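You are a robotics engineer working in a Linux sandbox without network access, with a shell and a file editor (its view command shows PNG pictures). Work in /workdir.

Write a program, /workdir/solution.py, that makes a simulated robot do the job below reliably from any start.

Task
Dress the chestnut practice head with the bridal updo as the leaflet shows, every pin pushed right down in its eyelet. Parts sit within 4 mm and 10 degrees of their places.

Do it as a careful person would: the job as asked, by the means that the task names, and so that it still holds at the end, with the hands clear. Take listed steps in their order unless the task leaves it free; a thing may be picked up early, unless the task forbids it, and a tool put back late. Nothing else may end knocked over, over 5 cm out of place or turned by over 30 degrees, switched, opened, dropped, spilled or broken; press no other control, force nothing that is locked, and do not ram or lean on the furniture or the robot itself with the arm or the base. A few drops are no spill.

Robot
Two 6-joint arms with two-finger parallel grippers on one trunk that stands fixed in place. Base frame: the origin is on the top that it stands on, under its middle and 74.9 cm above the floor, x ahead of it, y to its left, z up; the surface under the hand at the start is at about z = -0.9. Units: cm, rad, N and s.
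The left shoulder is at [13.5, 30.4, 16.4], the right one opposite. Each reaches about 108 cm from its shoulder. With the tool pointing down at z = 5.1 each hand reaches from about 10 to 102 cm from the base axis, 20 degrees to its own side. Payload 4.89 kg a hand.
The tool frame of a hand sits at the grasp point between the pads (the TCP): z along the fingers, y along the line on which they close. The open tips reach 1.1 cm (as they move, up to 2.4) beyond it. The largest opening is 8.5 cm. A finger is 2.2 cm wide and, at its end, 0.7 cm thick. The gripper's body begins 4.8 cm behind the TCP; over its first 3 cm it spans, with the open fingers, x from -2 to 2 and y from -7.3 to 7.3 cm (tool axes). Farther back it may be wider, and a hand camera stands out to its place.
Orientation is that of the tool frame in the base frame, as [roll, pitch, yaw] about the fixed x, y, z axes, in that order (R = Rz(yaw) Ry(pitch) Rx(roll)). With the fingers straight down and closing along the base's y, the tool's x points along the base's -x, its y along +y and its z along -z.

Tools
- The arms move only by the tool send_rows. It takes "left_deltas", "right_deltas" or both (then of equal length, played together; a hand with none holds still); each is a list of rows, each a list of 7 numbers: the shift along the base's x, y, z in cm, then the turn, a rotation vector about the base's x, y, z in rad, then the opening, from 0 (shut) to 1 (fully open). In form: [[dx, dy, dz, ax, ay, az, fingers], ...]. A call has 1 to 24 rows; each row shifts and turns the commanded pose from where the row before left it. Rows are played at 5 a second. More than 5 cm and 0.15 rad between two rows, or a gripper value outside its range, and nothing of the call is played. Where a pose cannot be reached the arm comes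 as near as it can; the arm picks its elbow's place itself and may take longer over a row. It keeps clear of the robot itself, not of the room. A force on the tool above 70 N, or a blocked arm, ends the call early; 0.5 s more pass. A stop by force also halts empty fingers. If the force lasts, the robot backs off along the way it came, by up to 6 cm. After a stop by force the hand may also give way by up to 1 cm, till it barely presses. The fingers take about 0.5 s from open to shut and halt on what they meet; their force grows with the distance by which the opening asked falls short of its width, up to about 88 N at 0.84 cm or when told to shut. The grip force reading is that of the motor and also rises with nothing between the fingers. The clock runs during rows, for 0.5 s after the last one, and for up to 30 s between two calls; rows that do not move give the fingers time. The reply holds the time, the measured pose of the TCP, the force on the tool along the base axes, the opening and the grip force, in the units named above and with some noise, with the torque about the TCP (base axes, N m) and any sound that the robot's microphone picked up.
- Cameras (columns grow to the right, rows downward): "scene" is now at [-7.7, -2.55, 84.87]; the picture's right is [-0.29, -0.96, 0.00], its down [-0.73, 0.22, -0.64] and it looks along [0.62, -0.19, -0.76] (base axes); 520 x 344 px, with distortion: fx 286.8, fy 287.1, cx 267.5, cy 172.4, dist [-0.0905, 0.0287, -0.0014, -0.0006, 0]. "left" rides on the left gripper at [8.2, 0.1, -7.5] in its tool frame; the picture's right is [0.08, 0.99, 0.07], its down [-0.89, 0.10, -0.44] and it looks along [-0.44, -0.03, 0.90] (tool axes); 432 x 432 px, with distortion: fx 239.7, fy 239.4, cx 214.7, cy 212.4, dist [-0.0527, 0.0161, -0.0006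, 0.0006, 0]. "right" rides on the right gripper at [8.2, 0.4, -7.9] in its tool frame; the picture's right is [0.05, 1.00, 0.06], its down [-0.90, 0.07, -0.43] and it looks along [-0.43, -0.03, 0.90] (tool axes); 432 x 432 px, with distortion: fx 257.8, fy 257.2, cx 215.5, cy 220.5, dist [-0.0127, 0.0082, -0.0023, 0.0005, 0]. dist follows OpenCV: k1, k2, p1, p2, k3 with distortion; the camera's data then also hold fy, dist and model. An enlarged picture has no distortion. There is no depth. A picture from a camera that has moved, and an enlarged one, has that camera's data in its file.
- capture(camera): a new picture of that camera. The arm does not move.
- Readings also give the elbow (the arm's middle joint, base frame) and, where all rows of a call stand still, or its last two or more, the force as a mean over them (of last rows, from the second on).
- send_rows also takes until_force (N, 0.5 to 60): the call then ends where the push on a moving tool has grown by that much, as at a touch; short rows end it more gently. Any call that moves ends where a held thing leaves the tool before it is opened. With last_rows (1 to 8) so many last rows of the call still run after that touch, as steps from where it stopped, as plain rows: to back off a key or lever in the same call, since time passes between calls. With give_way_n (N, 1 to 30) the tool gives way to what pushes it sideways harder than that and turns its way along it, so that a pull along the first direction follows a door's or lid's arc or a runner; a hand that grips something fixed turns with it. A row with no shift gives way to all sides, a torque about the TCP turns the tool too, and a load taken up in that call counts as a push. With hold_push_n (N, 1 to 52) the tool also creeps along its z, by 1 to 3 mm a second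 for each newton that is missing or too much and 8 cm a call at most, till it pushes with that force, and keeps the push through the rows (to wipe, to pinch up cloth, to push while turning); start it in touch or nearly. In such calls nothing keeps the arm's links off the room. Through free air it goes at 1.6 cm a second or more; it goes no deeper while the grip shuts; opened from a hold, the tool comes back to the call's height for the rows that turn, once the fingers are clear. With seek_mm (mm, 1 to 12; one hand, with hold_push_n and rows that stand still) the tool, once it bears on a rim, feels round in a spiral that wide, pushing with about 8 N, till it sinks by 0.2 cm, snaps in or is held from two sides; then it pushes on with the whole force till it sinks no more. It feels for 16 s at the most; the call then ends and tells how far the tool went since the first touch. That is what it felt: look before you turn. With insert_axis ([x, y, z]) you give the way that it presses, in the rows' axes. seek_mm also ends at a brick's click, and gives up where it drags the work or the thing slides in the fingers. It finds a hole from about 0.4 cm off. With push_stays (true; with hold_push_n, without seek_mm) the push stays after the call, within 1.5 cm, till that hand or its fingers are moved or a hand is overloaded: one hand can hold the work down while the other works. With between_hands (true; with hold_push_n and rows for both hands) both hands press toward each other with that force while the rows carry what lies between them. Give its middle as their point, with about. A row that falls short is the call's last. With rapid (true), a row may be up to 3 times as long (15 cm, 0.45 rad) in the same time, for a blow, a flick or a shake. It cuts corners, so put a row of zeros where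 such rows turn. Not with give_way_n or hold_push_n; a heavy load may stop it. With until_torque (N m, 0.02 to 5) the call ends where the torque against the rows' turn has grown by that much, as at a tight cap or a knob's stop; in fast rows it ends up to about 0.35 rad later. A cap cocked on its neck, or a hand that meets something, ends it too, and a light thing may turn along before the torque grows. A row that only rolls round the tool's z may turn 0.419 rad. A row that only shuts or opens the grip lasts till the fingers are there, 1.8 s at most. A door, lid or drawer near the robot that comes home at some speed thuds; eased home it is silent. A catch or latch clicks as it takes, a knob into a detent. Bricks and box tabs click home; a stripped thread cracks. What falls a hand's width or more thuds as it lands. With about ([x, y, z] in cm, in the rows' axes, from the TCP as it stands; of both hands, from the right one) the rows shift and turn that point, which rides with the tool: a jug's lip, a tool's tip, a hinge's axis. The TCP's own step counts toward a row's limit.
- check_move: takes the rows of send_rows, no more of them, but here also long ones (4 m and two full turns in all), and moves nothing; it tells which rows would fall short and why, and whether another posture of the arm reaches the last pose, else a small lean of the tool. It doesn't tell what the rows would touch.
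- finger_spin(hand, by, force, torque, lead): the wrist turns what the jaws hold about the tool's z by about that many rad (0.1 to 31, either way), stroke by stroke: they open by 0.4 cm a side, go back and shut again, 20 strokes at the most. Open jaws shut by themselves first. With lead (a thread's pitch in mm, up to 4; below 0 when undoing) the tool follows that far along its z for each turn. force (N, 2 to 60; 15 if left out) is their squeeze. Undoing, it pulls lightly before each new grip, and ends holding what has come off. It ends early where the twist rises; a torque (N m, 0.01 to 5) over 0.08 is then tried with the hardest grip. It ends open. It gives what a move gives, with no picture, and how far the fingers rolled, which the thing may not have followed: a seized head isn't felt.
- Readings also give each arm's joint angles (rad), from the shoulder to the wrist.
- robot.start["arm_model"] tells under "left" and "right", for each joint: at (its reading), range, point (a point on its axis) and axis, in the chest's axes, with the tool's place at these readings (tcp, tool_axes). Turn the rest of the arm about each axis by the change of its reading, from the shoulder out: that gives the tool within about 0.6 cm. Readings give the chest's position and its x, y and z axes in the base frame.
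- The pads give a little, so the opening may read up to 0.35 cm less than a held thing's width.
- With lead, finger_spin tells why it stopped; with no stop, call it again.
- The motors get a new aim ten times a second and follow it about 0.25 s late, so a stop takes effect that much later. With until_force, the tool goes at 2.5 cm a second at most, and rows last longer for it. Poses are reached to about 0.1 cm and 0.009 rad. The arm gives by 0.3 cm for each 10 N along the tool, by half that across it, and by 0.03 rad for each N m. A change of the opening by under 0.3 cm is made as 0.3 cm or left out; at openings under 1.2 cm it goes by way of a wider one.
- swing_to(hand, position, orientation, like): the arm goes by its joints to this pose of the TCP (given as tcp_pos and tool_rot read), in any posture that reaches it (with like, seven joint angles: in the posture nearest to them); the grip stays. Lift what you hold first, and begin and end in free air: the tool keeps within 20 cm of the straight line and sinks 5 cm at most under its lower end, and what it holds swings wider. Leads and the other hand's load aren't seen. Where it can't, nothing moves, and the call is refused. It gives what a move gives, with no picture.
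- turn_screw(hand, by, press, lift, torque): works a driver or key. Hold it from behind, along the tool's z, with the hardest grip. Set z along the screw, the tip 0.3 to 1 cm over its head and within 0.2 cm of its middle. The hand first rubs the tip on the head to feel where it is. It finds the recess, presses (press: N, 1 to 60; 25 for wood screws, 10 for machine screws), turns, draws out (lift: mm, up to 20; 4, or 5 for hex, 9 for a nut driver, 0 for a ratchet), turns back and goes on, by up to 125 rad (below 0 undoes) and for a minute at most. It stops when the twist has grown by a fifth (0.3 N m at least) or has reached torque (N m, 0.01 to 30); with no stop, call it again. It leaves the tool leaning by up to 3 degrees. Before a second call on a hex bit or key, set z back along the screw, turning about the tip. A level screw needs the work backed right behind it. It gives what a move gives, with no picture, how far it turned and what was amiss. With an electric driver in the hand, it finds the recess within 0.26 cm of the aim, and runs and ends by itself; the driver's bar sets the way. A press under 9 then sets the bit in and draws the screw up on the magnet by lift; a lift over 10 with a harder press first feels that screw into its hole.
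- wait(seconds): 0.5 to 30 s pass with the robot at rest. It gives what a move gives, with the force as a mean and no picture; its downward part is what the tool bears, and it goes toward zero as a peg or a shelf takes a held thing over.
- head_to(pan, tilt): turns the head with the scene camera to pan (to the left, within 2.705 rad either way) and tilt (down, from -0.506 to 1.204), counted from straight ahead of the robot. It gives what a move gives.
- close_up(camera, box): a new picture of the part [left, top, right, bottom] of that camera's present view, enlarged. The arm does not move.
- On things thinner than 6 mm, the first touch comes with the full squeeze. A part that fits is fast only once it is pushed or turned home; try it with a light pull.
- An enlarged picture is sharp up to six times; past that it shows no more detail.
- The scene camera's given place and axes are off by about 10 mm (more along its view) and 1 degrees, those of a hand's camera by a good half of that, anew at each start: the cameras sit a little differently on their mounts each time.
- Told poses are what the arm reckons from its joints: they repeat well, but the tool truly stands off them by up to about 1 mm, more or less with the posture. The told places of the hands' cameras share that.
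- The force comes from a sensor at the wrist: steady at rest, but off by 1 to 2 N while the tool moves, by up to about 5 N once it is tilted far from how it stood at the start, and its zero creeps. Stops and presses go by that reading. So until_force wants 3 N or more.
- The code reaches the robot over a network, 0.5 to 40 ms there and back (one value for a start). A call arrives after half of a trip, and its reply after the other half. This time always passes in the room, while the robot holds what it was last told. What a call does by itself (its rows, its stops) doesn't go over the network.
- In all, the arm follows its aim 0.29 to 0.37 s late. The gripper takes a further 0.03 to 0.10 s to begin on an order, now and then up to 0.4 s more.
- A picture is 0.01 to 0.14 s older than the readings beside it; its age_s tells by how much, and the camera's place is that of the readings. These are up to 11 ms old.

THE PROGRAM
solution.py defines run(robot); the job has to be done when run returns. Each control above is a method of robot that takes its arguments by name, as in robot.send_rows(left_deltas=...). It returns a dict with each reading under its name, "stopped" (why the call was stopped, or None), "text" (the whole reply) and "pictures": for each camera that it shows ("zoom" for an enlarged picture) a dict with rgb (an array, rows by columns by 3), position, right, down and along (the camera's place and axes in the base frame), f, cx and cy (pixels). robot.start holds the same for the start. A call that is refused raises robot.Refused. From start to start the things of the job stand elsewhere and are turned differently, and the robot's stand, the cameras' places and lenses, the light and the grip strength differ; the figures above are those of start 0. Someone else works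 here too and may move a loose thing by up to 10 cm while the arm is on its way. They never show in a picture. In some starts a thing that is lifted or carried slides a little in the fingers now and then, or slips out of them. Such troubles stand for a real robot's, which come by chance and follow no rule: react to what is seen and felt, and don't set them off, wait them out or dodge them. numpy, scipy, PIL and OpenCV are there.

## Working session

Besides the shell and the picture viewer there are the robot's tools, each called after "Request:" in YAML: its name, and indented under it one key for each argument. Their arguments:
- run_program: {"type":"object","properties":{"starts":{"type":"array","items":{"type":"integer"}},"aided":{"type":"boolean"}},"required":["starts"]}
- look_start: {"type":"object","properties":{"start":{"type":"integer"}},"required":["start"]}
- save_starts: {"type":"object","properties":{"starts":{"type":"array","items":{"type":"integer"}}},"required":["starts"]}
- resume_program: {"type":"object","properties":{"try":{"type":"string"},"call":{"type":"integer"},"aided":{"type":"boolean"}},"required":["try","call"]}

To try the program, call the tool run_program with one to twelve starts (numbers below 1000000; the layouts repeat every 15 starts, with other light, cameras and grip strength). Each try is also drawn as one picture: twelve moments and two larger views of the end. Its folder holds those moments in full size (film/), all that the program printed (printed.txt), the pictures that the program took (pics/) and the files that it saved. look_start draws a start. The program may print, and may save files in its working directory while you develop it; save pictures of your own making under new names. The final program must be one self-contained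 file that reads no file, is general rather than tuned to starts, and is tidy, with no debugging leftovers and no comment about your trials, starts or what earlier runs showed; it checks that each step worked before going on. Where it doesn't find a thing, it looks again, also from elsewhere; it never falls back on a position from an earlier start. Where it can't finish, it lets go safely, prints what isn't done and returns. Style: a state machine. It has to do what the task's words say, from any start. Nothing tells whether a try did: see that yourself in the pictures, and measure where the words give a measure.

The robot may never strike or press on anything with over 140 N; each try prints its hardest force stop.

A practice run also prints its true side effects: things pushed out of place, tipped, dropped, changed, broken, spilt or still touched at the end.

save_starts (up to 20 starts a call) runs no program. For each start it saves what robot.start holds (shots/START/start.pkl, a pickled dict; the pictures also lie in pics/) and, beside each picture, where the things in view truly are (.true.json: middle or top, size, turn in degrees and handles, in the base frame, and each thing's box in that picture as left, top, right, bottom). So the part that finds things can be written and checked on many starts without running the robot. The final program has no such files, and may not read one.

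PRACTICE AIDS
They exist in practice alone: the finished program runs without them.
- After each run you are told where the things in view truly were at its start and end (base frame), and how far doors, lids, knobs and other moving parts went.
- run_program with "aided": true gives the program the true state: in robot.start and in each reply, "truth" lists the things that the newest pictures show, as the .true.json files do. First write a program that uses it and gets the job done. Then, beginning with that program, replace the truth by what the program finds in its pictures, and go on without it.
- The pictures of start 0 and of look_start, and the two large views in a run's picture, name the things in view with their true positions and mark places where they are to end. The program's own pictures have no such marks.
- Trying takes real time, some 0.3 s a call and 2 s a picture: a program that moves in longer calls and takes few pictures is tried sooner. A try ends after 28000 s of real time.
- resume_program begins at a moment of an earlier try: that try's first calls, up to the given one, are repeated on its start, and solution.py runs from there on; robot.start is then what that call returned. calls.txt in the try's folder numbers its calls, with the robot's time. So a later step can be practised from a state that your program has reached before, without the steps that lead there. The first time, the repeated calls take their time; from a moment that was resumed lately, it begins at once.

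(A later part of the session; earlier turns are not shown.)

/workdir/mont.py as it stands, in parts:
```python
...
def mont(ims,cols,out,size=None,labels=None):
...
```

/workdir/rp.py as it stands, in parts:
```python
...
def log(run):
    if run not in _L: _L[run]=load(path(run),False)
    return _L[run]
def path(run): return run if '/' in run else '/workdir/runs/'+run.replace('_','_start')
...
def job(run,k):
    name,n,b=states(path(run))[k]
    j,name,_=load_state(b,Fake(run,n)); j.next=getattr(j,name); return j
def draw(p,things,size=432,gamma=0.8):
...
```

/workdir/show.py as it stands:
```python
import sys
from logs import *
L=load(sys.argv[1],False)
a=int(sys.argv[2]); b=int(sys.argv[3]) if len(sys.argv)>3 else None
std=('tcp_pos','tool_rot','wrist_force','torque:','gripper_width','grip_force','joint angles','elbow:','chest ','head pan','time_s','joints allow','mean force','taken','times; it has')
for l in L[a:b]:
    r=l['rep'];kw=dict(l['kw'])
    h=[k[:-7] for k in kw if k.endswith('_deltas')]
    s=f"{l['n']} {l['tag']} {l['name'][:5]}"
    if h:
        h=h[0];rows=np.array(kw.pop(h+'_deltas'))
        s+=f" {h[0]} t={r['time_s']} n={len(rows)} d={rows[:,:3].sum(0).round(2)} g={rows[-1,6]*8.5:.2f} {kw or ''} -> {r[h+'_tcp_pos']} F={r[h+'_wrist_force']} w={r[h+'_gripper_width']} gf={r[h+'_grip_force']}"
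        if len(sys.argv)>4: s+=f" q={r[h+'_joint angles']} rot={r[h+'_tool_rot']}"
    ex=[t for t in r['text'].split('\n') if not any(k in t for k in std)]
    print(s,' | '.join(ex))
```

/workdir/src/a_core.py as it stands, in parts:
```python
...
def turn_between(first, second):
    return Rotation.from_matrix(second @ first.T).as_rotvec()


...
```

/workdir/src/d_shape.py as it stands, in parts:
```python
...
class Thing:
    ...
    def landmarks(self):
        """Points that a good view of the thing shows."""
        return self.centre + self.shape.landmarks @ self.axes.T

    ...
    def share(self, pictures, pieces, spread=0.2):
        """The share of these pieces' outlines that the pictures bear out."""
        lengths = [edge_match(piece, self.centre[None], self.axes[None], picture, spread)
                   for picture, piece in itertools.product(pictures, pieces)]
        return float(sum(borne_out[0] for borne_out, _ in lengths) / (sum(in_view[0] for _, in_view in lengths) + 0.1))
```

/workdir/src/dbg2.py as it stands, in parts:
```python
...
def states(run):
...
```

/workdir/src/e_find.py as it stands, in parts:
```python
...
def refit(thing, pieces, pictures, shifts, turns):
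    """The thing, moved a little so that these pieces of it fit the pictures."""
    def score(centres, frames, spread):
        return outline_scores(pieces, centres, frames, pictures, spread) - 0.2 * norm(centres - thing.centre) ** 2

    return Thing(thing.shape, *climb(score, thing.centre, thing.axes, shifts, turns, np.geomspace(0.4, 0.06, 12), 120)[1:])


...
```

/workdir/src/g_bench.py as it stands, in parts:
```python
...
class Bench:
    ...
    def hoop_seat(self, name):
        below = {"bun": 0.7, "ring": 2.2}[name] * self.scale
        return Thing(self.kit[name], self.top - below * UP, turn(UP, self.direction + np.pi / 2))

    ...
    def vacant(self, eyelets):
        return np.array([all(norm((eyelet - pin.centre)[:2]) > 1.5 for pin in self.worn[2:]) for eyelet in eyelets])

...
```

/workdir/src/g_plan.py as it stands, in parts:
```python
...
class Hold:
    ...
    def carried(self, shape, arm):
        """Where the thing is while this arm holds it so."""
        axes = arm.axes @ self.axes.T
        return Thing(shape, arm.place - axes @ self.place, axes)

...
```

View /workdir/tmp/a.png

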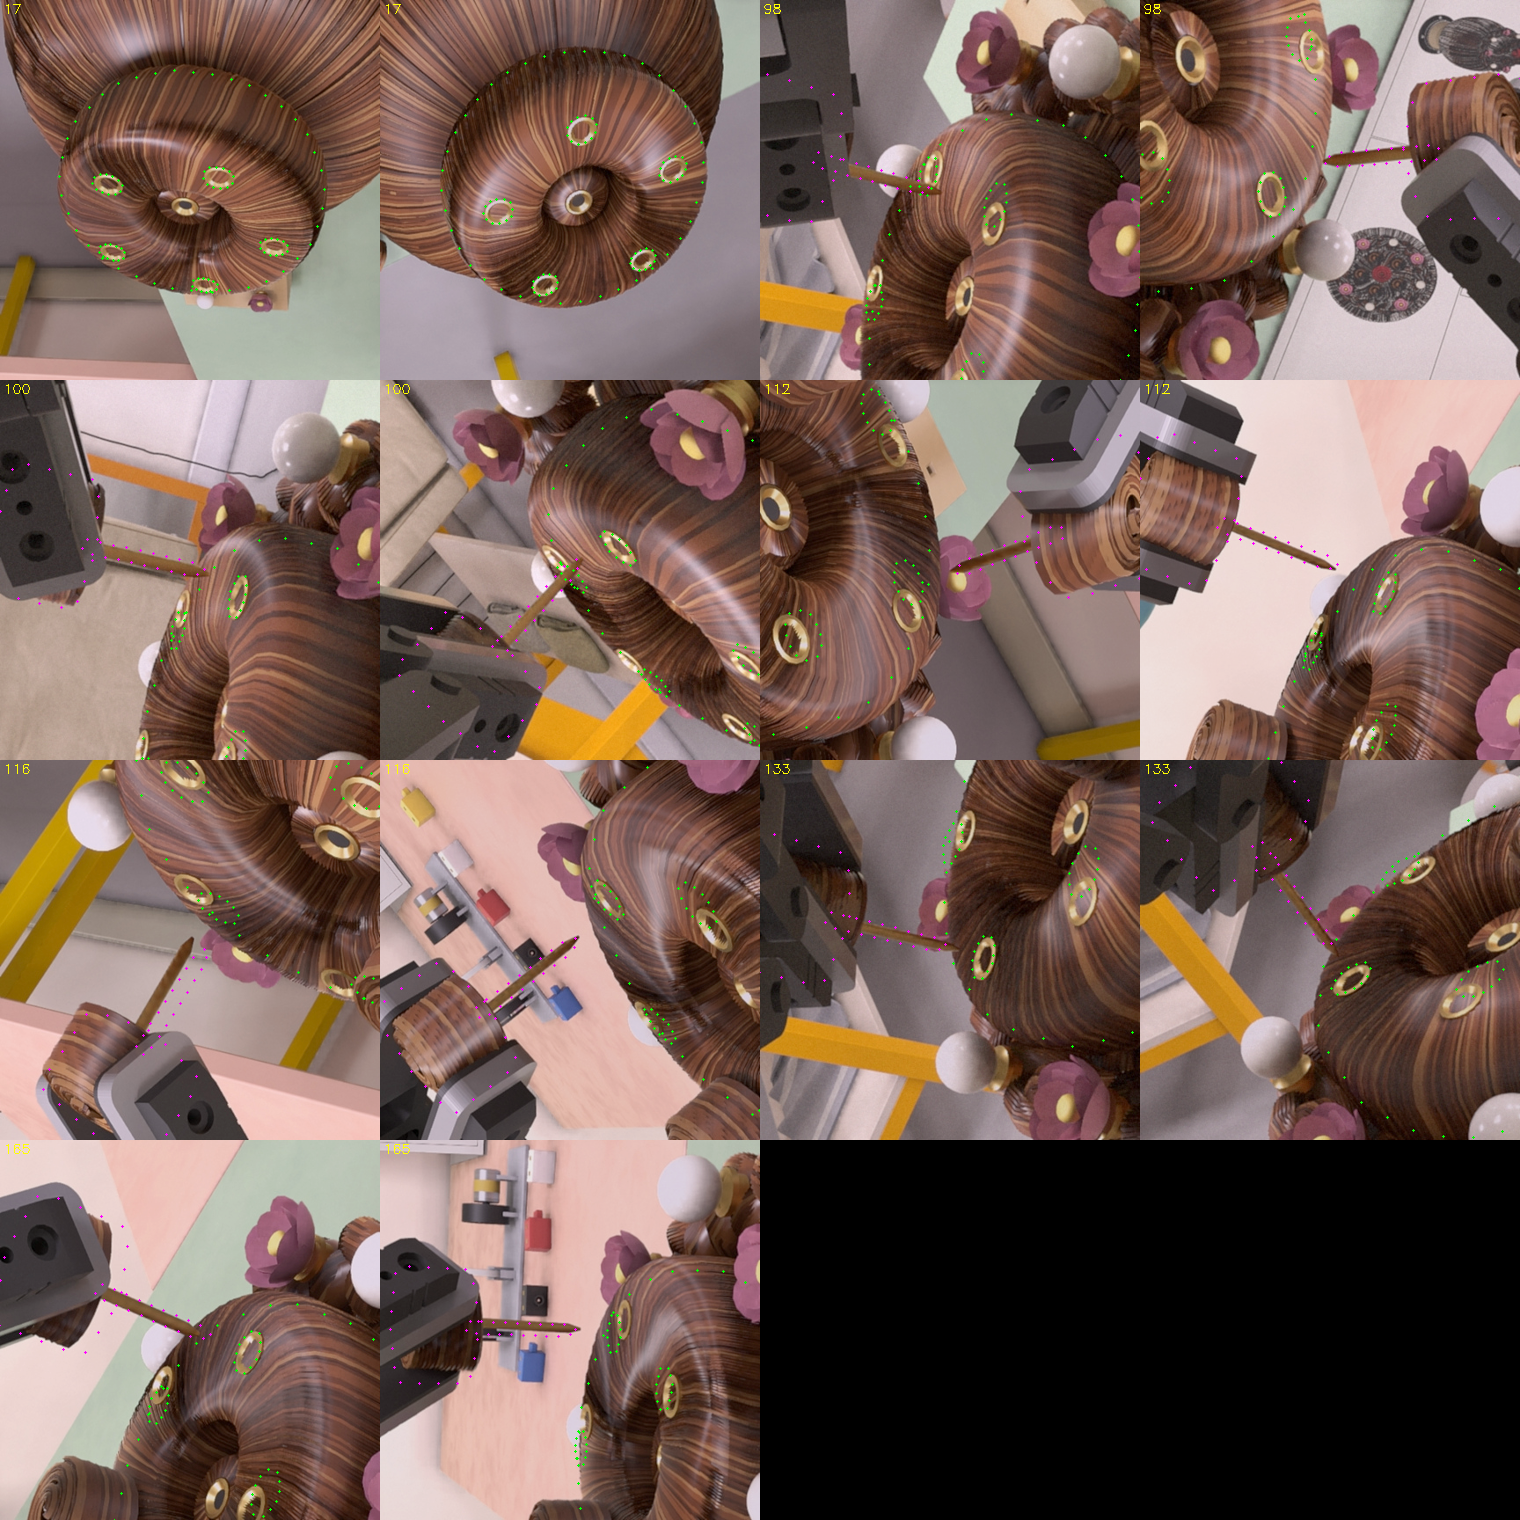

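```bash
cd /workdir && cat src/e_find.py
```

```text
# ---------------------------------------------------------------- finding the things

def fused(pictures, material, points):
    """How likely all the pictures that show each point show this material there."""
    values = np.array([sample(picture.material(material), picture.project(points))[..., 0] for picture in pictures])
    return np.nansum(values, 0) / (np.isfinite(values).sum(0) + 0.3)


def colours(pictures, points):
    """The colours that the pictures show at the points."""
    return np.vstack([sample(p.rgb.astype(np.float32), p.project(points))[p.shows(points)] for p in pictures])


def in_sight(eyes, points, obstacles, start=0.7):
    """The least gap between the obstacles and each line of sight, from `start` cm off its point."""
    shares = np.geomspace(0.025, 1, 22) - 0.025
    steps = start + (norm(eyes - points)[:, None] - start) * shares
    return clearance(points[..., None, :] + unit(eyes - points)[:, None] * steps[..., None], shares, obstacles, 1.0)


def showing(pictures, point, obstacles=()):
    """Those of the pictures that have the point in plain view."""
    return [p for p in pictures if p.shows(point, 5) and in_sight(p.place, point[None], obstacles)[0] > 0]


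def mask_above(pictures, things, level):
    """Leaves out of the pictures what the parts of these things above a level hide."""
    for thing in things:
        surface = thing.surface()
        for picture in pictures:
            picture.mask(surface[surface[:, 2] > level])


def fit_standing(shape, centres, frames, pictures, spreads):
    """Slides and turns a shape on the table from the best of the given poses. Returns its score and the thing."""
    def score(at, turned, spread):
        return outline_scores(shape.pieces, at, turned, pictures, spread, doubt=0.35)

    best = score(centres, frames, spreads[0]).argmax()
    value, *pose = climb(score, centres[best], frames[best], [spreads[0], spreads[0], 0], [0, 0, min(0.12, 0.06 * spreads[0] ** 2)], spreads, 64)
    return value, Thing(shape, *pose)


def find_leaflet(pictures, places, direction):
    """The leaflet, whose foot is at one of the places and which stands roughly square to the table, or None."""
    inside = np.stack(grid((-5, 0, 4), (-16, -8, 0, 8, 16), (1, 8)), 1) @ turn(UP, direction).T
    likely = fused(pictures, "card", places[:, None] + inside).mean(1)
    near = places[likely.argmax()]
    pictures = [p for p in pictures if p.shows(near + inside).mean() > 0.1 and p.depth(near) > 20]
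    x, y, yaw = grid((-4, 0, 4), (-5, 0, 5), direction + np.linspace(-0.3, 0.3, 5))
    centres, frames = near + np.stack([x, y, 0 * x], 1), turn(UP, yaw)
    fits = [fit_standing(Easel(width), centres, frames, pictures, np.geomspace(3, 0.7, 7)) for width in (39, 42, 45)]
    for changes, spread in ((np.arange(-5, 5.1, 0.7), 0.7), (np.arange(-0.9, 1, 0.3), 0.4)):
        leaflet = max(fits, key=lambda fit: fit[0])[1]
        # As it grows, its front edge and one of its ends or its middle stay where they are.
        growth = np.array([(-0.23, end, 0) for end in (-0.5, 0, 0.5)]) @ leaflet.axes.T
        fits = [fit_standing(Easel(leaflet.shape.width + more), leaflet.centre + more * growth,
                             np.tile(leaflet.axes, (3, 1, 1)), pictures, np.geomspace(spread, 0.45 * spread, 8))
                for more in changes]
    leaflet = max(fits, key=lambda fit: fit[0])[1]
    return leaflet if leaflet.share(pictures, leaflet.shape.pieces, 1.0) > 0.3 else None


def find_holders(pictures, places, scale):
    """The wooden holders; each may stand on any face."""
    inside = np.array([(0, 0, 0.3), (0, 0, 3), (1.2, 0, 2.5), (-1.2, 0, 2.5), (0, 1.2, 2.5), (0, -1.2, 2.5)])
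    likely = fused(pictures, "wood", places[:, None] + inside).mean(1)
    holders = []
    for _ in range(4):
        if likely.max() < 0.5:
            break
        near = places[(likely > 0.8 * likely.max()) & (norm(places - places[likely.argmax()]) < 13)].mean(0)
        views = showing(pictures, near + 3 * UP)
        x, y, yaw = grid((-2, 0, 2), (-2, 0, 2), np.arange(10) * np.pi / 10)
        centres, frames = near + np.stack([x, y, 0 * x], 1), turn(UP, yaw)
        sizes = [scale * np.roll([length, 9.07, 3.37], face) for length in (19.0, 14.3) for face in range(3)]
        holder = max((fit_standing(Block(size), centres + size[2] / 2 * UP, frames, views, np.geomspace(1.4, 0.2, 8))
                      for size in sizes), key=lambda fit: fit[0])[1]
        if holder.share(views, holder.shape.pieces, 0.4) > 0.5 and all(norm(holder.centre - h.centre) > 6 for h in holders):
            holders.append(holder)
            likely[holder.obstacles()[0].distance(places) < 2.5] = 0
        likely[norm(places - near) < 5] = 0
    return holders


def fit_hoop(shape, near, pictures):
    """The bun or ring near a place, turned as its eyelets show."""
    def score(pieces):
        return lambda centres, frames, spread: outline_scores(pieces, centres, frames, pictures, spread)

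    _, centre, _ = climb(score(shape.pieces[:1]), near, np.eye(3), 0.6, 0, np.geomspace(1, 0.3, 5), 64)
    frames = turn(UP, np.arange(0, shape.pitch, 0.025))
    axes = frames[score(shape.pieces[1:])(np.tile(centre, (len(frames), 1)), frames, 0.25).argmax()]
    return Thing(shape, *climb(score(shape.pieces), centre, axes, 0.15, [0, 0, 0.03], np.geomspace(0.25, 0.08, 7), 64)[1:])


def find_hoop(shape, pictures, places):
    """The bun or ring that lies at one of the places, or None."""
    spokes = heading(np.arange(12) * np.pi / 6)
    wall, outside, hole = (fused(pictures, "hair", places[:, None] + radius * spokes - shape.bottom * UP).mean(1)
                           for radius in ((shape.radius + shape.bore) / 2, shape.radius + 1.5, max(shape.bore - 2, 0)))
    likely = wall - outside - 0.3 * hole
    near = places[likely.argmax()] - shape.bottom * UP
    views = showing(pictures, near)
    hoop = fit_hoop(shape, near, views)
    return hoop if hoop.share(views, shape.pieces[:1], 0.7) > 0.5 else None


def refit(thing, pieces, pictures, shifts, turns):
    """The thing, moved a little so that these pieces of it fit the pictures."""
    def score(centres, frames, spread):
        return outline_scores(pieces, centres, frames, pictures, spread) - 0.2 * norm(centres - thing.centre) ** 2

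    return Thing(thing.shape, *climb(score, thing.centre, thing.axes, shifts, turns, np.geomspace(0.4, 0.06, 12), 120)[1:])


def swing_pin(shape, centre, score, ways):
    """The best pose of a pin whose head is near the centre and whose axis is near one of the ways."""
    frames = frames_along(ways)
    scores = score(np.tile(centre, (len(frames), 1)), frames, 0.3)
    fits = []
    for _ in range(4):
        start = frames[scores.argmax()]
        scores[angle_between(ways, start[:, 2]) < 0.3 * np.ptp(ways, axis=0).min()] = -np.inf
        fits.append(climb(score, centre, start, 0.15, 0.12, (0.3, 0.25, 0.2, 0.2, 0.15), 80))
    _, *pose = max(fits, key=lambda fit: fit[0])
    return Thing(shape, *climb(score, *pose, 0.1, 0.06, np.geomspace(0.2, 0.05, 9))[1:])


def fit_pin(shape, near, pictures, floor):
    """The loose pin that fits the pictures best with its head near the given place.

    It tends to rest on the floor; a high head under which no shaft shows is that of an upright pin.
    """
    def head_alone(centres, frames, spread):
        lean = np.minimum(angle_between(frames[:, :, 2], UP), 0.5)
        return outline_scores(shape.bulk, centres, frames, pictures, spread) - lean

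    def whole(centres, frames, spread):
        height = centres[:, 2] - shape.lowest(frames[:, :, 2]) - floor
        return (outline_scores(shape.pieces, centres, frames, pictures, spread, doubt=0.3)
                - 3 * np.maximum(-height - 0.25, 0) - 1.5 * np.clip(height - 0.25, 0, 0.5))

    _, centre, _ = climb(head_alone, near, np.eye(3), 0.35, 1.5, (0.5, 0.5, 0.4, 0.3, 0.3), 80)
    pin = swing_pin(shape, centre, whole, all_ways(700))
    if (pin.axis[2] > 0.98 or pin.share(pictures, shape.pieces[:1]) < 0.4) and centre[2] + shape.bottom > floor - 0.6:
        upright, leaning = (Thing(shape, *climb(head_alone, centre, np.eye(3), 0.15, turns, np.geomspace(0.3, 0.06, 10))[1:])
                            for turns in (0, 0.2))
        return leaning if leaning.axis[2] < 0.975 else upright
    upended = Thing(shape, *climb(whole, np.r_[near[:2], floor + shape.top], TOOL_DOWN, [0.4, 0.4, 0.1], 0,
                                  np.geomspace(0.4, 0.06, 10))[1:])
    return max(pin, upended, key=lambda fit: whole(fit.centre[None], fit.axes[None], 0.12)[0])


def fit_held_pin(expected, pictures, squeeze):
    """The pin between the fingers. It may have slid or swung, but hardly along `squeeze`, on which they close."""
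    def score(centres, frames, spread):
        return (outline_scores(shape.pieces[:-1], centres, frames, pictures, spread, doubt=0.3)
                + 0.4 * outline_scores(shape.bulk, centres, frames, pictures, spread, doubt=0.3)
                - norm(centres - expected.centre) ** 2 - 0.5 * angle_between(frames[:, :, 2], expected.axis)
                - np.minimum(40 * (frames[:, :, 2] @ squeeze) ** 2, 0.8))

    shape, ways = expected.shape, all_ways(3000)
    return swing_pin(shape, expected.centre, score, ways[angle_between(ways, expected.axis) < 1.1])


def brass_behind(picture, pin):
    """How much of the ground beside a pin's shaft is broad and brass-coloured, so that it could pass for the shaft."""
    along, aside = grid(np.linspace(pin.shape.bottom, pin.shape.collar - 0.6, 8), np.linspace(-0.7, 0.7, 15))
    points = pin.centre + np.outer(along, pin.axis) + np.outer(aside, unit(np.cross(pin.axis, pin.centre - picture.place)))
    broad = opened(picture.material("brass")[..., 0] > 0.4, 0.4 * picture.pixels_per_cm(pin.centre))
    return sample(broad.astype(np.float32), picture.project(points)).mean()


def register(picture, eyelet, scale):
    """Shifts the picture's camera so that an eyelet shows at its known place, if it shows clearly."""
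    rim = Piece("brass", [(0, 0, z, EYELET_RADIUS * scale) for z in (0, -0.12)], 24, 0.14)
    _, seen, axes = climb(lambda centres, frames, spread: outline_scores([rim], centres, frames, [picture], spread),
                          eyelet, np.eye(3), 0.12, 0, np.geomspace(0.15, 0.05, 6))
    shift, sight = eyelet - seen, unit(eyelet - picture.place)
    shift -= sight * (shift @ sight)
    if outline_scores([rim], seen[None], axes[None], [picture], 0.1)[0] > 1.0 and norm(shift) < 0.4:
        picture.place = picture.place + shift


def head_likeness(material, radius, pictures, points, obstacles):
    """How much each point looks like the middle of a ball of this material, over the pictures that have it in view."""
    values = []
    for picture in pictures:
        spokes = radius * heading(np.arange(8) * np.pi / 4) @ picture.axes.T
        inside, outside = (sample(picture.material(material), picture.project(points[:, None] + k * spokes))[..., 0]
                           for k in (0.5, 1.4))
        value = inside.mean(1) - np.sort(outside, 1)[:, 2:7].mean(1)
        values.append(np.where(in_sight(picture.place, points, obstacles) > 0.2, value, np.nan))
    return np.nansum(values, 0) / (np.isfinite(values).sum(0) + 0.7)


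def find_pin_heads(shape, pictures, points, obstacles):
    """Those of the points at which the head of such a pin seems to be, the likeliest first, with their likeness.

    A pearl is told by its lit side or, if it stands on its head, by its collar.
    """
    likeness = np.zeros(len(points))
    for material, rise, worth in (("gleam", 0, 1), ("brass", 0.6, 0.7)) if shape.name == "pearl" else ((shape.material, 0, 1),):
        likely = fused(pictures, material, points + rise * UP) > 0.12
        if likely.any():
            values = head_likeness(material, shape.radius, pictures, points[likely] + rise * UP, obstacles)
            likeness[likely] = np.maximum(likeness[likely], worth * values)
    found = []
    while len(points) and likeness.max() > 0.12 and len(found) < 8:
        found.append((points[likeness.argmax()], likeness.max()))
        likeness[norm((points - found[-1][0]) * [1, 1, 0.6]) < shape.radius + 0.9] = 0
    return found


def find_screws(pictures, head, scale):
    """The bearing of one of the four bright screws in the head's black foot, or None."""
    angles = np.arange(720) * np.pi / 360
    circle = head.centre + scale * (5.8 * heading(angles) - 22.4 * UP)
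    spokes = 0.36 * scale * heading(np.arange(12) * np.pi / 6)
    contrasts = []
    for picture in pictures:
        inside, outside = (sample(picture.material("card"), picture.project(circle[:, None] + k * spokes))[..., 3]
                           for k in (0.6, 1.45))
        contrast = np.clip(inside - outside, -0.1, 0.1).mean(1)
        contrasts.append(np.where(in_sight(picture.place, circle, head.obstacles(), 1.5) > 0, contrast, np.nan))
    contrasts = np.reshape(contrasts, (-1, 180))
    folded = ndimage.gaussian_filter1d(np.nansum(contrasts, 0) / (np.isfinite(contrasts).sum(0) + 0.5), 3, mode="wrap")
    return angles[folded.argmax()] if folded.max() > 0.04 else None
```

```bash
cd /workdir
cat > t16.py <<'E'
from rp import *
import sys
for s in sys.argv[2:]:
    run=sys.argv[1]+'_'+s
    S=states(path(run)); print(run)
    for k in sorted(S):
        if S[k-1][0] in ('check_hoop','align') if k else False:
            j=job(run,k); b=j.bench
            if not b.worn: continue
            if S[k-1][0]=='align' and j.part.name not in ('ring','curl','rose'): continue
            h=b.worn[0]
            ey=list(itertools.compress(h.shape.pieces[1:], b.vacant(h.landmarks())))
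            if not ey: continue
            f=refit(h,ey,j.views,[.3,.3,0],[0,0,.08]); q=b.hoop_seat('bun')
            print('  ',k,S[k-1][0],j.part.name,'off',f.centre-q.centre,'turn %.1f'%np.degrees(turn_between(q.axes,f.axes))[2],'share %.2f'%f.share(j.views,ey))
            if j.part.name=='curl': break
E
python t16.py 036 29 19 25 28 30 31 32 36; grep -n -i "force on the tool \(is\|was\|went\|ex\)\|above\|leant\|blocked" runs/036_start30/calls.txt | head; python - <<'E'
import sys; sys.path.insert(0,'/workdir')
from rp import *
for s in (19,25,28,29,30,31,32,36):
    L=log('036_%d'%s)
    for i,l in enumerate(L):
        st=l['rep'].get('stopped'); t=l['rep'].get('text','')
        if (st and 'as much as was asked' not in st) or 'leant' in t: print(s,i,l['tag'],st, 'LEANT' if 'leant' in t else '')
    _L=None
    import rp; rp._L.clear()
E
```

```text
036_29
   17 check_hoop bun off [0.   0.18 0.04] turn 1.9 share 0.69
   22 align ring off [-0.14  0.11  0.04] turn 1.5 share 0.59
   23 align ring off [-0.16  0.05  0.04] turn 1.7 share 0.58
   25 check_hoop ring off [-0.    0.18  0.04] turn 2.9 share 0.00
   49 check_hoop pearl off [-0.    0.18  0.04] turn 2.9 share 0.00
   97 align curl off [-0.2  -0.21  0.04] turn -7.2 share 0.52
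036_19
   11 check_hoop bun off [-0.05 -0.19  0.18] turn -0.1 share 0.84
   16 align ring off [-0.06 -0.19  0.18] turn 0.5 share 0.68
   18 check_hoop ring off [-0.05 -0.18  0.18] turn 0.8 share 0.00
   42 check_hoop pearl off [-0.05 -0.18  0.18] turn -3.7 share 0.00
   96 align curl off [-0.07 -0.24  0.18] turn -1.1 share 0.78
036_25
   11 check_hoop bun off [-0.06 -0.12  0.11] turn -0.2 share 0.81
   16 align ring off [-0.11 -0.17  0.11] turn -0.1 share 0.61
   18 check_hoop ring off [-0.06 -0.12  0.11] turn 0.9 share 0.00
   25 check_hoop pearl off [-0.06 -0.12  0.11] turn 0.9 share 0.00
   90 align curl off [ 0.12 -0.2   0.11] turn -4.4 share 0.61
036_28
   11 check_hoop bun off [0.01 0.14 0.08] turn 0.4 share 0.72
   16 align ring off [-0.03  0.12  0.08] turn 0.3 share 0.68
   17 align ring off [-0.01  0.12  0.08] turn 0.4 share 0.69
   19 check_hoop ring off [0.61 1.4  0.08] turn 10.6 share 0.27
   47 check_hoop pearl off [0.01 0.14 0.08] turn 1.4 share 0.00
   107 align curl off [-0.3   0.12  0.08] turn -5.3 share 0.69
036_30
   11 check_hoop bun off [-0.21 -0.1   0.13] turn -0.6 share 0.80
   16 align ring off [-0.17 -0.17  0.13] turn -0.2 share 0.64
   18 check_hoop ring off [-0.21 -0.1   0.13] turn 0.5 share 0.00
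   28 check_hoop pearl off [-0.18  1.09  0.13] turn -14.1 share 0.36
   117 align curl off [-0.23 -0.11  0.13] turn -0.6 share 0.71
036_31
   10 check_hoop bun off [-0.13 -0.02  0.18] turn -0.5 share 0.74
   15 align ring off [-0.24 -0.03  0.18] turn -1.3 share 0.70
   16 align ring off [-0.22 -0.01  0.18] turn -1.4 share 0.63
   18 check_hoop ring off [-0.12 -0.02  0.18] turn 0.4 share 0.00
   35 check_hoop pearl off [ 0.91 -0.04  0.18] turn -11.2 share 0.22
   43 check_hoop pearl off [-0.12 -0.02  0.18] turn 0.4 share 0.00
   89 align curl off [-0.11 -0.03  0.18] turn -0.9 share 0.50
036_32
   11 check_hoop bun off [-0.09  0.16  0.18] turn 0.1 share 0.72
   22 align ring off [-0.06  0.11  0.18] turn 0.1 share 0.66
   24 align ring off [-0.07  0.12  0.18] turn -0.0 share 0.70
   26 align ring off [-0.03  0.15  0.18] turn -0.1 share 0.71
   28 align ring off [0.02 0.16 0.18] turn -0.2 share 0.73
   30 align ring off [0.04 0.12 0.18] turn 0.1 share 0.71
   40 align ring off [0.06 0.04 0.18] turn 0.3 share 0.59
   41 align ring off [0.05 0.02 0.18] turn 0.6 share 0.63
   43 check_hoop ring off [0.38 2.   0.18] turn 3.6 share 0.33
   50 check_hoop pearl off [-0.1   0.16  0.18] turn 1.0 share 0.00
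   70 check_hoop pearl off [-0.1   0.16  0.18] turn 1.0 share 0.00
   124 align curl off [-0.28  0.18  0.18] turn -2.0 share 0.71
036_36
   10 check_hoop bun off [-0.17  0.06  0.13] turn -0.2 share 0.74
   15 align ring off [-0.1   0.1   0.13] turn -0.7 share 0.70
   17 check_hoop ring off [-0.16  0.08  0.13] turn 0.8 share 0.00
   27 check_hoop pearl off [-0.16  0.08  0.13] turn 0.8 share 0.00
   44 check_hoop pearl off [-0.16  0.08  0.13] turn 0.8 share 0.00
   53 check_hoop pearl off [-0.16  0.08  0.13] turn 0.8 share 0.00
   94 align curl off [-0.19  0.09  0.13] turn 0.5 share 0.75
25 720 100 carry stopped in row 14 (right hand): the held thing left the tool; the commanded pose is now the measured one 
29 139 6 carry stopped in row 4 (right hand): the held thing left the tool; the commanded pose is now the measured one 
29 908 122 carry stopped in row 19 (left hand): the held thing left the tool; the commanded pose is now the measured one 
29 1279 174 carry stopped in row 19 (left hand): the held thing left the tool; the commanded pose is now the measured one 
29 1348 180 carry stopped in row 24 (left hand): the held thing left the tool; the commanded pose is now the measured one 
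30 713 88 pick stopped in row 1 (left hand): the force on the tool passed its limit at 70 N (the readings are from after the stop); the commanded pose is now the measured one 
32 182 14 carry stopped in row 5 (right hand): the held thing left the tool; the commanded pose is now the measured one 
32 813 113 lay_down stopped in row 6 (left hand): the held thing left the tool; the commanded pose is now the measured one 
32 897 130 carry stopped in row 18 (right hand): the held thing left the tool; the commanded pose is now the measured one 
```

```bash
cd /workdir && python ts.py 036 19 25 28 31 32 36 2>&1 | cut -c1-200; sed -n '18,48p' runs/036_start32/trace.txt | cut -c1-170;  python show.py runs/036_start30 706 716 | cut -c1-230; grep -n -A6 "^\[6[01]\]\|^\[8[16]\]\|^\[9[12]\]" runs/036_start30/trace.txt | cut -c1-150
```

```text
036_start19 presses 14 proud -0.19..0.02 laydowns 5 maxcpu 20.1
  [10] bun off [-0.05 -0.18 0.18] turn [-1.21 -0.79 -0.1 ]
  [17] ring off [0.06 0.1 0.15] turn [0.67 0.33 1.64]
  [41] ring off [0.06 0.04 0.15] turn [0.67 0.32 0.93]
036_start25 presses 14 proud -0.22..0.02 laydowns 2 maxcpu 19.2
  [10] bun off [-0.06 -0.12 0.11] turn [-0.34 -0.43 -0.07]
  [17] ring off [ 0.14 -0.02 0.17] turn [ 0.73 0.95 -0.87]
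  [24] ring off [ 0.05 -0.01 0.17] turn [ 0.72 0.96 -0.16]
  [100] n=718 carry: the right arm was stopped: stopped in row 14 (right hand): the held thing left the tool; . | curl [60.01 1.31 0.8 ] [ 0.87 -0.5 -0.02]
036_start28 presses 14 proud -0.1..0.07 laydowns 5 maxcpu 21.6
  [10] bun off [0.01 0.14 0.08] turn [-0.88 -0.24 0.48]
  [18] ring off [ 0.07 -0.13 0.1 ] turn [-0.22 -0.5 -1.03]
  [19] n=221 inspect: the pearl is not where it was. | pearl [81.27 46.69 0.3 ] [ 0. 0. -1.]
  [46] ring off [ 0.11 -0.07 0.1 ] turn [-0.21 -0.5 -0.62]
  [48] n=434 inspect: the pearl is not where it was. | pearl [81.2 46.8 0.25] [-0.02 0.05 -1. ]
  [51] n=492 inspect: the pearl is not where it was. | pearl [81.28 46.73 0.17] [ 0.03 -0. -1. ]
  [112] n=866 pick: the curl seems to have moved. | curl [63.36 -6.45 0.3 ] [-0.01 0.02 -1. ]
  [147] n=1047 inspect: the curl is not where it was. | curl [63.36 -6.45 0.3 ] [-0.01 0.02 -1. ]
036_start31 presses 14 proud -0.19..-0.03 laydowns 2 maxcpu 20.8
  [9] bun off [-0.12 -0.02 0.18] turn [-0.37 -0.48 -0.51]
  [17] ring off [ 0.05 -0.05 0.13] turn [-0.48 0.07 -2.3 ]
  [34] ring off [-0.21 -0.08 0.13] turn [-0.48 0.07 -1.51]
  [42] ring off [-0.04 0.04 0.13] turn [-0.48 0.06 -0.26]
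036_start32 presses 14 proud -0.24..0.04 laydowns 5 maxcpu 21.8
  [10] bun off [-0.1 0.16 0.18] turn [-0.01 -0.12 0.11]
  [14] n=182 carry: the right arm was stopped: stopped in row 5 (right hand): the held thing left the tool; . | ring [57.56 14.57 0.39] [0. 0. 1.]
  [24] n=277 lower again ring
  [26] n=293 lower again ring
  [28] n=309 lower again ring
  [30] n=325 lower again ring
  [30] n=325 lower: the ring does not go in. | ring [54.03 13.99 0.39] [-0. 0. 1.]
  [42] ring off [ 0.05 -0.06 0.14] turn [-0.23 -0.78 -2.37]
  [49] ring off [-0.06 -0.17 0.14] turn [-0.22 -0.78 -1.45]
  [69] ring off [ 0.1 -0.15 0.14] turn [-0.21 -0.79 -0.5 ]
  [130] n=897 carry: the right arm was stopped: stopped in row 18 (right hand): the held thing left the tool; . | curl [ 67.92 -17.78 0.07] [ 0.02 0.01 -1. ]
  [181] n=1212 lower again rose
036_start36 presses 14 proud -0.27..0.12 laydowns 4 maxcpu 21.3
  [9] bun off [-0.16 0.08 0.13] turn [ 0.3 -1.19 -0.14]
  [16] ring off [-0.2 -0.2 0.17] turn [ 0.62 0.21 -2.34]
  [26] ring off [-0.08 -0.16 0.17] turn [ 0.62 0.21 -2.13]
  [43] ring off [ 0.16 -0.16 0.17] turn [ 0.62 0.21 -1.65]
  [52] ring off [ 0.08 -0.03 0.17] turn [ 0.62 0.22 -0.96]
[16] survey n=184 t=None cpu=13.4 scale 1.068 top [76.97  1.16 23.85] dir 4.0 fittings 3
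[17] inspect n=236 t=None cpu=0.3 ring [54.03 13.99  0.39] [-0.  0.  1.]
[18] plan n=242 t=None cpu=0.0 left direct=True cost 3.8 slant 27
[19] pick n=242 t=406.3 cpu=0.0 w 2.76 of 2.72 gf 30.1
[20] carry n=251 t=411.7 cpu=0.0 
[21] align n=252 t=None cpu=0.3 off [-0.41  0.11  5.92] axis [-0.03 -0.06  1.  ] short 2.95 shares [0.3  0.73 0.72]
[22] lower n=261 t=431.1 cpu=0.0 
[23] align n=265 t=None cpu=0.4 off [-0.03 -0.1   5.48] axis [0.01 0.01 1.  ] short 2.95 shares [0.4  0.77 0.68 0.73]
[24] lower n=277 t=452.4 cpu=0.0 
[25] align n=281 t=None cpu=0.5 off [0.04 0.03 5.6 ] axis [ 0.   -0.01  1.  ] short 2.95 shares [0.39 0.67 0.72 0.47]
[26] lower n=293 t=474.5 cpu=0.0 
[27] align n=297 t=None cpu=0.5 off [ 0.01 -0.01  5.52] axis [ 0.   -0.01  1.  ] short 2.95 shares [0.43 0.64 0.69 0.58]
[28] lower n=309 t=495.9 cpu=0.0 
[29] align n=313 t=None cpu=0.5 off [-0.01 -0.06  5.59] axis [-0.02  0.01  1.  ] short 2.95 shares [0.42 0.66 0.71 0.58]
Setback in lower: the ring does not go in.
[30] lower n=325 t=517.2 cpu=0.0 
[31] recover n=329 t=520.1 cpu=0.0 
[32] set_aside n=331 t=520.1 cpu=0.1 
[33] carry n=331 t=527.5 cpu=0.0 
[34] lay_down n=333 t=534.9 cpu=0.0 ring [60.78 18.08  0.69] [ 0.   -0.01  1.  ]
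[35] inspect n=337 t=None cpu=0.2 ring [60.83 17.81  0.39] [0. 0. 1.]
[36] plan n=343 t=None cpu=0.0 right direct=True cost 3.7 slant 27
[37] pick n=343 t=558.9 cpu=0.1 w 2.84 of 2.72 gf 27.3
[38] carry n=352 t=563.9 cpu=0.1 
[39] align n=353 t=578.7 cpu=0.3 
[40] align n=364 t=None cpu=0.4 off [ 0.09 -0.08  5.42] axis [-0.  0.  1.] short 2.55 shares [0.68 0.64 0.73 0.75]
[41] lower n=376 t=605.3 cpu=0.0 
[42] check_hoop n=382 t=None cpu=0.2 ring off [ 0.05 -0.06  0.14] turn [-0.23 -0.78 -2.37]
[43] inspect n=388 t=None cpu=0.3 pearl [82.49 29.44  3.87] [0. 0. 1.]
[44] plan n=394 t=None cpu=0.3 left direct=True cost 0.6 slant 0
[45] pick n=394 t=635.2 cpu=0.0 w 1.56 of 1.56 gf 19.3
706 88 pick send_ l t=1147.2 n=1 d=[0. 0. 0.] g=4.15  -> [87.35, 36.63, 10.67] F=[0.1, -0.8, 2.2] w=4.11 gf=0.0 
707 88 pick send_ l t=1151.5 n=18 d=[  5.38 -14.23  -6.15] g=4.15  -> [92.72, 22.39, 4.55] F=[0.5, -0.6, 0.7] w=4.11 gf=0.1 
708 88 pick send_ l t=1152.6 n=2 d=[0. 0. 0.] g=4.15  -> [92.72, 22.42, 4.53] F=[0.5, -0.5, 0.6] w=4.11 gf=0.1 
709 88 pick close 
710 88 pick send_ l t=1154.4 n=5 d=[ 0.01 -0.02 -2.41] g=4.15 {'until_force': 5.0} -> [92.72, 22.41, 2.12] F=[0.2, -0.6, 0.6] w=4.11 gf=0.1 
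711 88 pick send_ l t=1155.7 n=3 d=[ 0.01 -0.01 -0.6 ] g=4.15 {'until_force': 5.0} -> [92.75, 22.4, 1.5] F=[0.3, -0.3, 0.8] w=4.11 gf=0.1 
712 88 pick send_ l t=1158.4 n=9 d=[-0.02  0.   -0.48] g=4.15 {'until_force': 3} -> [92.75, 22.41, 1.24] F=[0.1, -0.4, 1.4] w=4.11 gf=0.0 stopped in row 9 (left hand): the force on the tool changed by as much as was asked; the com
713 88 pick send_ l t=1159.4 n=1 d=[0. 0. 0.] g=2.15  -> [92.8, 22.43, 1.83] F=[-0.9, -0.3, 3.2] w=2.13 gf=0.8 stops so far: 1, the hardest at 70 N | stopped in row 1 (left hand): the force on the tool passed its limit at 70 N (th
714 88 pick send_ l t=1160.5 n=2 d=[0. 0. 0.] g=2.15  -> [92.8, 22.44, 1.83] F=[-1.1, 0.0, 2.9] w=2.16 gf=0.7 stops so far: 1, the hardest at 70 N
715 89 recover send_ l t=1162.5 n=6 d=[-0.08 -0.02  2.7 ] g=2.15 {'until_force': 15} -> [92.81, 22.43, 4.49] F=[-0.3, -0.7, 0.2] w=2.13 gf=0.0 stops so far: 1, the hardest at 70 N
61:[60] inspect n=466 t=None cpu=0.3 blossom [93.95 21.25 -0.  ] [ 0.73 -0.55  0.4 ]
62:[61] plan n=472 t=None cpu=1.9 left direct=False cost 6.9 slant 67
63-Setback in pick: the fingers missed the blossom.
64-[62] pick n=472 t=797.1 cpu=0.0 w 2.21 of 2.96 gf 0.5
65-[63] recover n=481 t=799.0 cpu=0.0 
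66-[64] survey n=482 t=None cpu=7.0 scale 0.937 top [ 77.6  -20.51  20.61] dir -15.5 fittings 3
67-[65] inspect n=536 t=None cpu=0.3 blossom [88.26 16.41  2.95] [0. 0. 1.]
68-[66] plan n=542 t=None cpu=0.5 left direct=True cost 3.0 slant 40
--
83:[81] inspect n=632 t=None cpu=0.3 blossom [93.77 21.94  0.01] [ 0.84 -0.38  0.39]
84-[82] plan n=638 t=None cpu=2.2 left direct=False cost 6.2 slant 67
85-Setback in pick: the fingers missed the blossom.
86-[83] pick n=638 t=1056.7 cpu=0.0 w 2.24 of 2.96 gf 0.6
87-[84] recover n=647 t=1058.6 cpu=0.0 
88-[85] survey n=648 t=None cpu=6.5 scale 0.937 top [ 77.6  -20.51  20.61] dir -15.5 fittings 3
89:[86] inspect n=700 t=None cpu=0.3 blossom [93.49 22.08  0.04] [ 0.84 -0.35  0.43]
90-[87] plan n=706 t=None cpu=2.5 left direct=False cost 6.5 slant 65
91-Setback in pick: the fingers missed the blossom.
92-[88] pick n=706 t=1160.5 cpu=0.0 w 2.16 of 2.95 gf 0.7
93-[89] recover n=715 t=1162.5 cpu=0.0 
94-[90] survey n=716 t=None cpu=5.7 scale 0.937 top [ 77.6  -20.51  20.61] dir -15.5 fittings 3
95:[91] inspect n=768 t=None cpu=0.3 blossom [93.25 22.49  0.12] [ 0.85 -0.26  0.45]
96:[92] plan n=774 t=None cpu=0.2 left direct=True cost 16.1 slant 70
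97-[93] pick n=774 t=1263.1 cpu=0.0 w 1.79 of 1.87 gf 52.1
98-[94] carry n=784 t=1267.2 cpu=0.0 
99-Setback in align: the blossom sits badly in the fingers.
100-[95] align n=785 t=None cpu=0.3 
101-[96] recover n=794 t=1280.4 cpu=0.0 
102-[97] set_aside n=795 t=1280.4 cpu=0.1 
```

```bash
cd /workdir && python show.py runs/036_start32 261 265 | cut -c1-190;python show.py runs/036_start32 293 297 | cut -c1-190; python show.py runs/036_start32 376 382 | cut -c1-190; python show.py runs/036_start30 476 481 | cut -c1-190;  python show.py runs/036_start30 642 647 | cut -c1-190; cat > t17.py <<'E'
from rp import *
import sys
ims=[];lab=[]
for a in sys.argv[2:]:
    s,k=a.split(':'); run=sys.argv[1]+'_'+s; k=int(k)
    j=job(run,k+1); b=j.bench
    th=[j.hold.carried(j.part.shape,j.arm) if j.hold else j.part]
    if j.hold and b.worn: th+=[b.worn[0]]
    for v in j.views:
        ims.append(draw(v,th,380)); lab.append(a)
mont(ims,4,'tmp/a.png',(380,380),lab)
E
python t17.py 036 32:25 30:60 30:86 28:19 28:48 28:110 28:147
```

```text
261 22 lower send_ l t=426.8 n=2 d=[ 0.45  0.65 -0.47] g=1.92 {'until_force': 5.0} -> [70.05, 1.35, 28.8] F=[0.7, -0.3, -1.4] w=2.6 gf=30.0 
262 22 lower send_ l t=427.9 n=2 d=[ 0.08 -0.   -0.55] g=1.92 {'until_force': 5.0} -> [70.18, 1.31, 28.16] F=[0.8, -0.5, -1.1] w=2.6 gf=30.7 
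263 22 lower send_ l t=429.8 n=10 d=[-0.05  0.04 -1.11] g=1.92 {'until_force': 3} -> [70.12, 1.36, 27.76] F=[0.4, -0.6, -0.5] w=2.6 gf=30.5 stopped in row 7 (left hand): the force on the too
264 22 lower send_ l t=431.1 n=3 d=[ 0.01 -0.01  1.19] g=1.92 {'until_force': 15} -> [70.14, 1.34, 28.96] F=[0.8, -0.6, -1.4] w=2.6 gf=30.6 
293 26 lower send_ l t=470.2 n=1 d=[-0.05 -0.04 -0.37] g=1.92 {'until_force': 5.0} -> [70.21, 1.47, 28.65] F=[0.4, -0.3, -0.6] w=2.56 gf=30.1 
294 26 lower send_ l t=471.1 n=1 d=[-0.06 -0.09 -0.39] g=1.92 {'until_force': 5.0} -> [70.13, 1.39, 28.21] F=[0.7, -0.5, -1.6] w=2.56 gf=30.4 
295 26 lower send_ l t=473.2 n=10 d=[ 0.02 -0.01 -1.15] g=1.92 {'until_force': 3} -> [70.08, 1.37, 27.64] F=[0.2, -0.5, -1.0] w=2.56 gf=30.6 stopped in row 8 (left hand): the force on the to
296 26 lower send_ l t=474.5 n=3 d=[0.07 0.01 1.32] g=1.92 {'until_force': 15} -> [70.15, 1.37, 29.05] F=[0.7, -0.7, -1.4] w=2.56 gf=30.3 
376 41 lower send_ r t=596.7 n=1 d=[-0.05  0.06 -0.18] g=1.92 {'until_force': 5.0} -> [73.91, -5.55, 28.79] F=[0.6, -0.8, -0.1] w=2.8 gf=27.1 
377 41 lower send_ r t=597.6 n=1 d=[-0.04 -0.05 -0.34] g=1.92 {'until_force': 5.0} -> [73.8, -5.69, 28.5] F=[0.3, 0.0, -0.2] w=2.8 gf=27.4 
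378 41 lower send_ r t=600.5 n=11 d=[ 0.07  0.09 -1.25] g=1.92 {'until_force': 3} -> [73.92, -5.58, 27.25] F=[1.0, -0.2, -0.4] w=2.8 gf=27.1 
379 41 lower send_ r t=602.3 n=5 d=[ 0.    0.   -1.09] g=1.92 {'until_force': 3} -> [73.93, -5.59, 26.19] F=[1.1, 0.3, -0.3] w=2.8 gf=26.7 
380 41 lower send_ r t=603.4 n=1 d=[0. 0. 0.] g=3.64  -> [73.91, -5.59, 26.17] F=[1.1, -0.3, 0.6] w=3.68 gf=0.0 
381 41 lower send_ r t=605.3 n=6 d=[-0.58 -1.21  2.68] g=3.64 {'until_force': 10} -> [73.32, -6.69, 28.84] F=[1.3, -0.5, -0.8] w=3.68 gf=0.0 
476 62 pick send_ l t=790.9 n=5 d=[-0.    0.05 -2.4 ] g=4.16 {'until_force': 5.0} -> [93.49, 22.08, 2.1] F=[-0.1, -0.1, 0.7] w=4.21 gf=0.0 
477 62 pick send_ l t=792.2 n=3 d=[ 0.02 -0.   -0.59] g=4.16 {'until_force': 5.0} -> [93.51, 22.06, 1.5] F=[-0.1, -0.4, 0.9] w=4.21 gf=0.1 
478 62 pick send_ l t=794.8 n=9 d=[-0.    0.02 -0.49] g=4.16 {'until_force': 3} -> [93.51, 22.09, 1.22] F=[0.0, 0.0, 1.2] w=4.21 gf=0.0 stopped in row 9 (left hand): the force on the tool ch
479 62 pick send_ l t=796.0 n=1 d=[0. 0. 0.] g=2.16  -> [93.55, 22.11, 1.81] F=[-0.2, 0.4, 10.1] w=2.21 gf=1.1 
480 62 pick send_ l t=797.1 n=2 d=[0. 0. 0.] g=2.16  -> [93.54, 22.11, 1.8] F=[-0.4, 0.5, 10.5] w=2.21 gf=0.5 
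642 83 pick send_ l t=1050.6 n=5 d=[ 0.05 -0.02 -2.38] g=4.16 {'until_force': 5.0} -> [92.94, 22.31, 2.09] F=[0.2, -0.8, 1.2] w=4.11 gf=0.0 
643 83 pick send_ l t=1051.9 n=3 d=[ 0.05 -0.01 -0.58] g=4.16 {'until_force': 5.0} -> [93.01, 22.32, 1.49] F=[0.0, -0.5, 1.0] w=4.11 gf=0.1 
644 83 pick send_ l t=1054.2 n=8 d=[-0.02 -0.02 -0.48] g=4.16 {'until_force': 3} -> [93.02, 22.29, 1.25] F=[0.0, -0.4, 1.7] w=4.11 gf=0.1 stopped in row 8 (left hand): the force on the tool 
645 83 pick send_ l t=1055.6 n=1 d=[0. 0. 0.] g=2.16  -> [93.14, 22.26, 1.74] F=[1.3, -1.0, 8.1] w=2.24 gf=1.5 
646 83 pick send_ l t=1056.7 n=2 d=[0. 0. 0.] g=2.16  -> [93.13, 22.27, 1.74] F=[1.2, -0.8, 8.4] w=2.24 gf=0.6 
```

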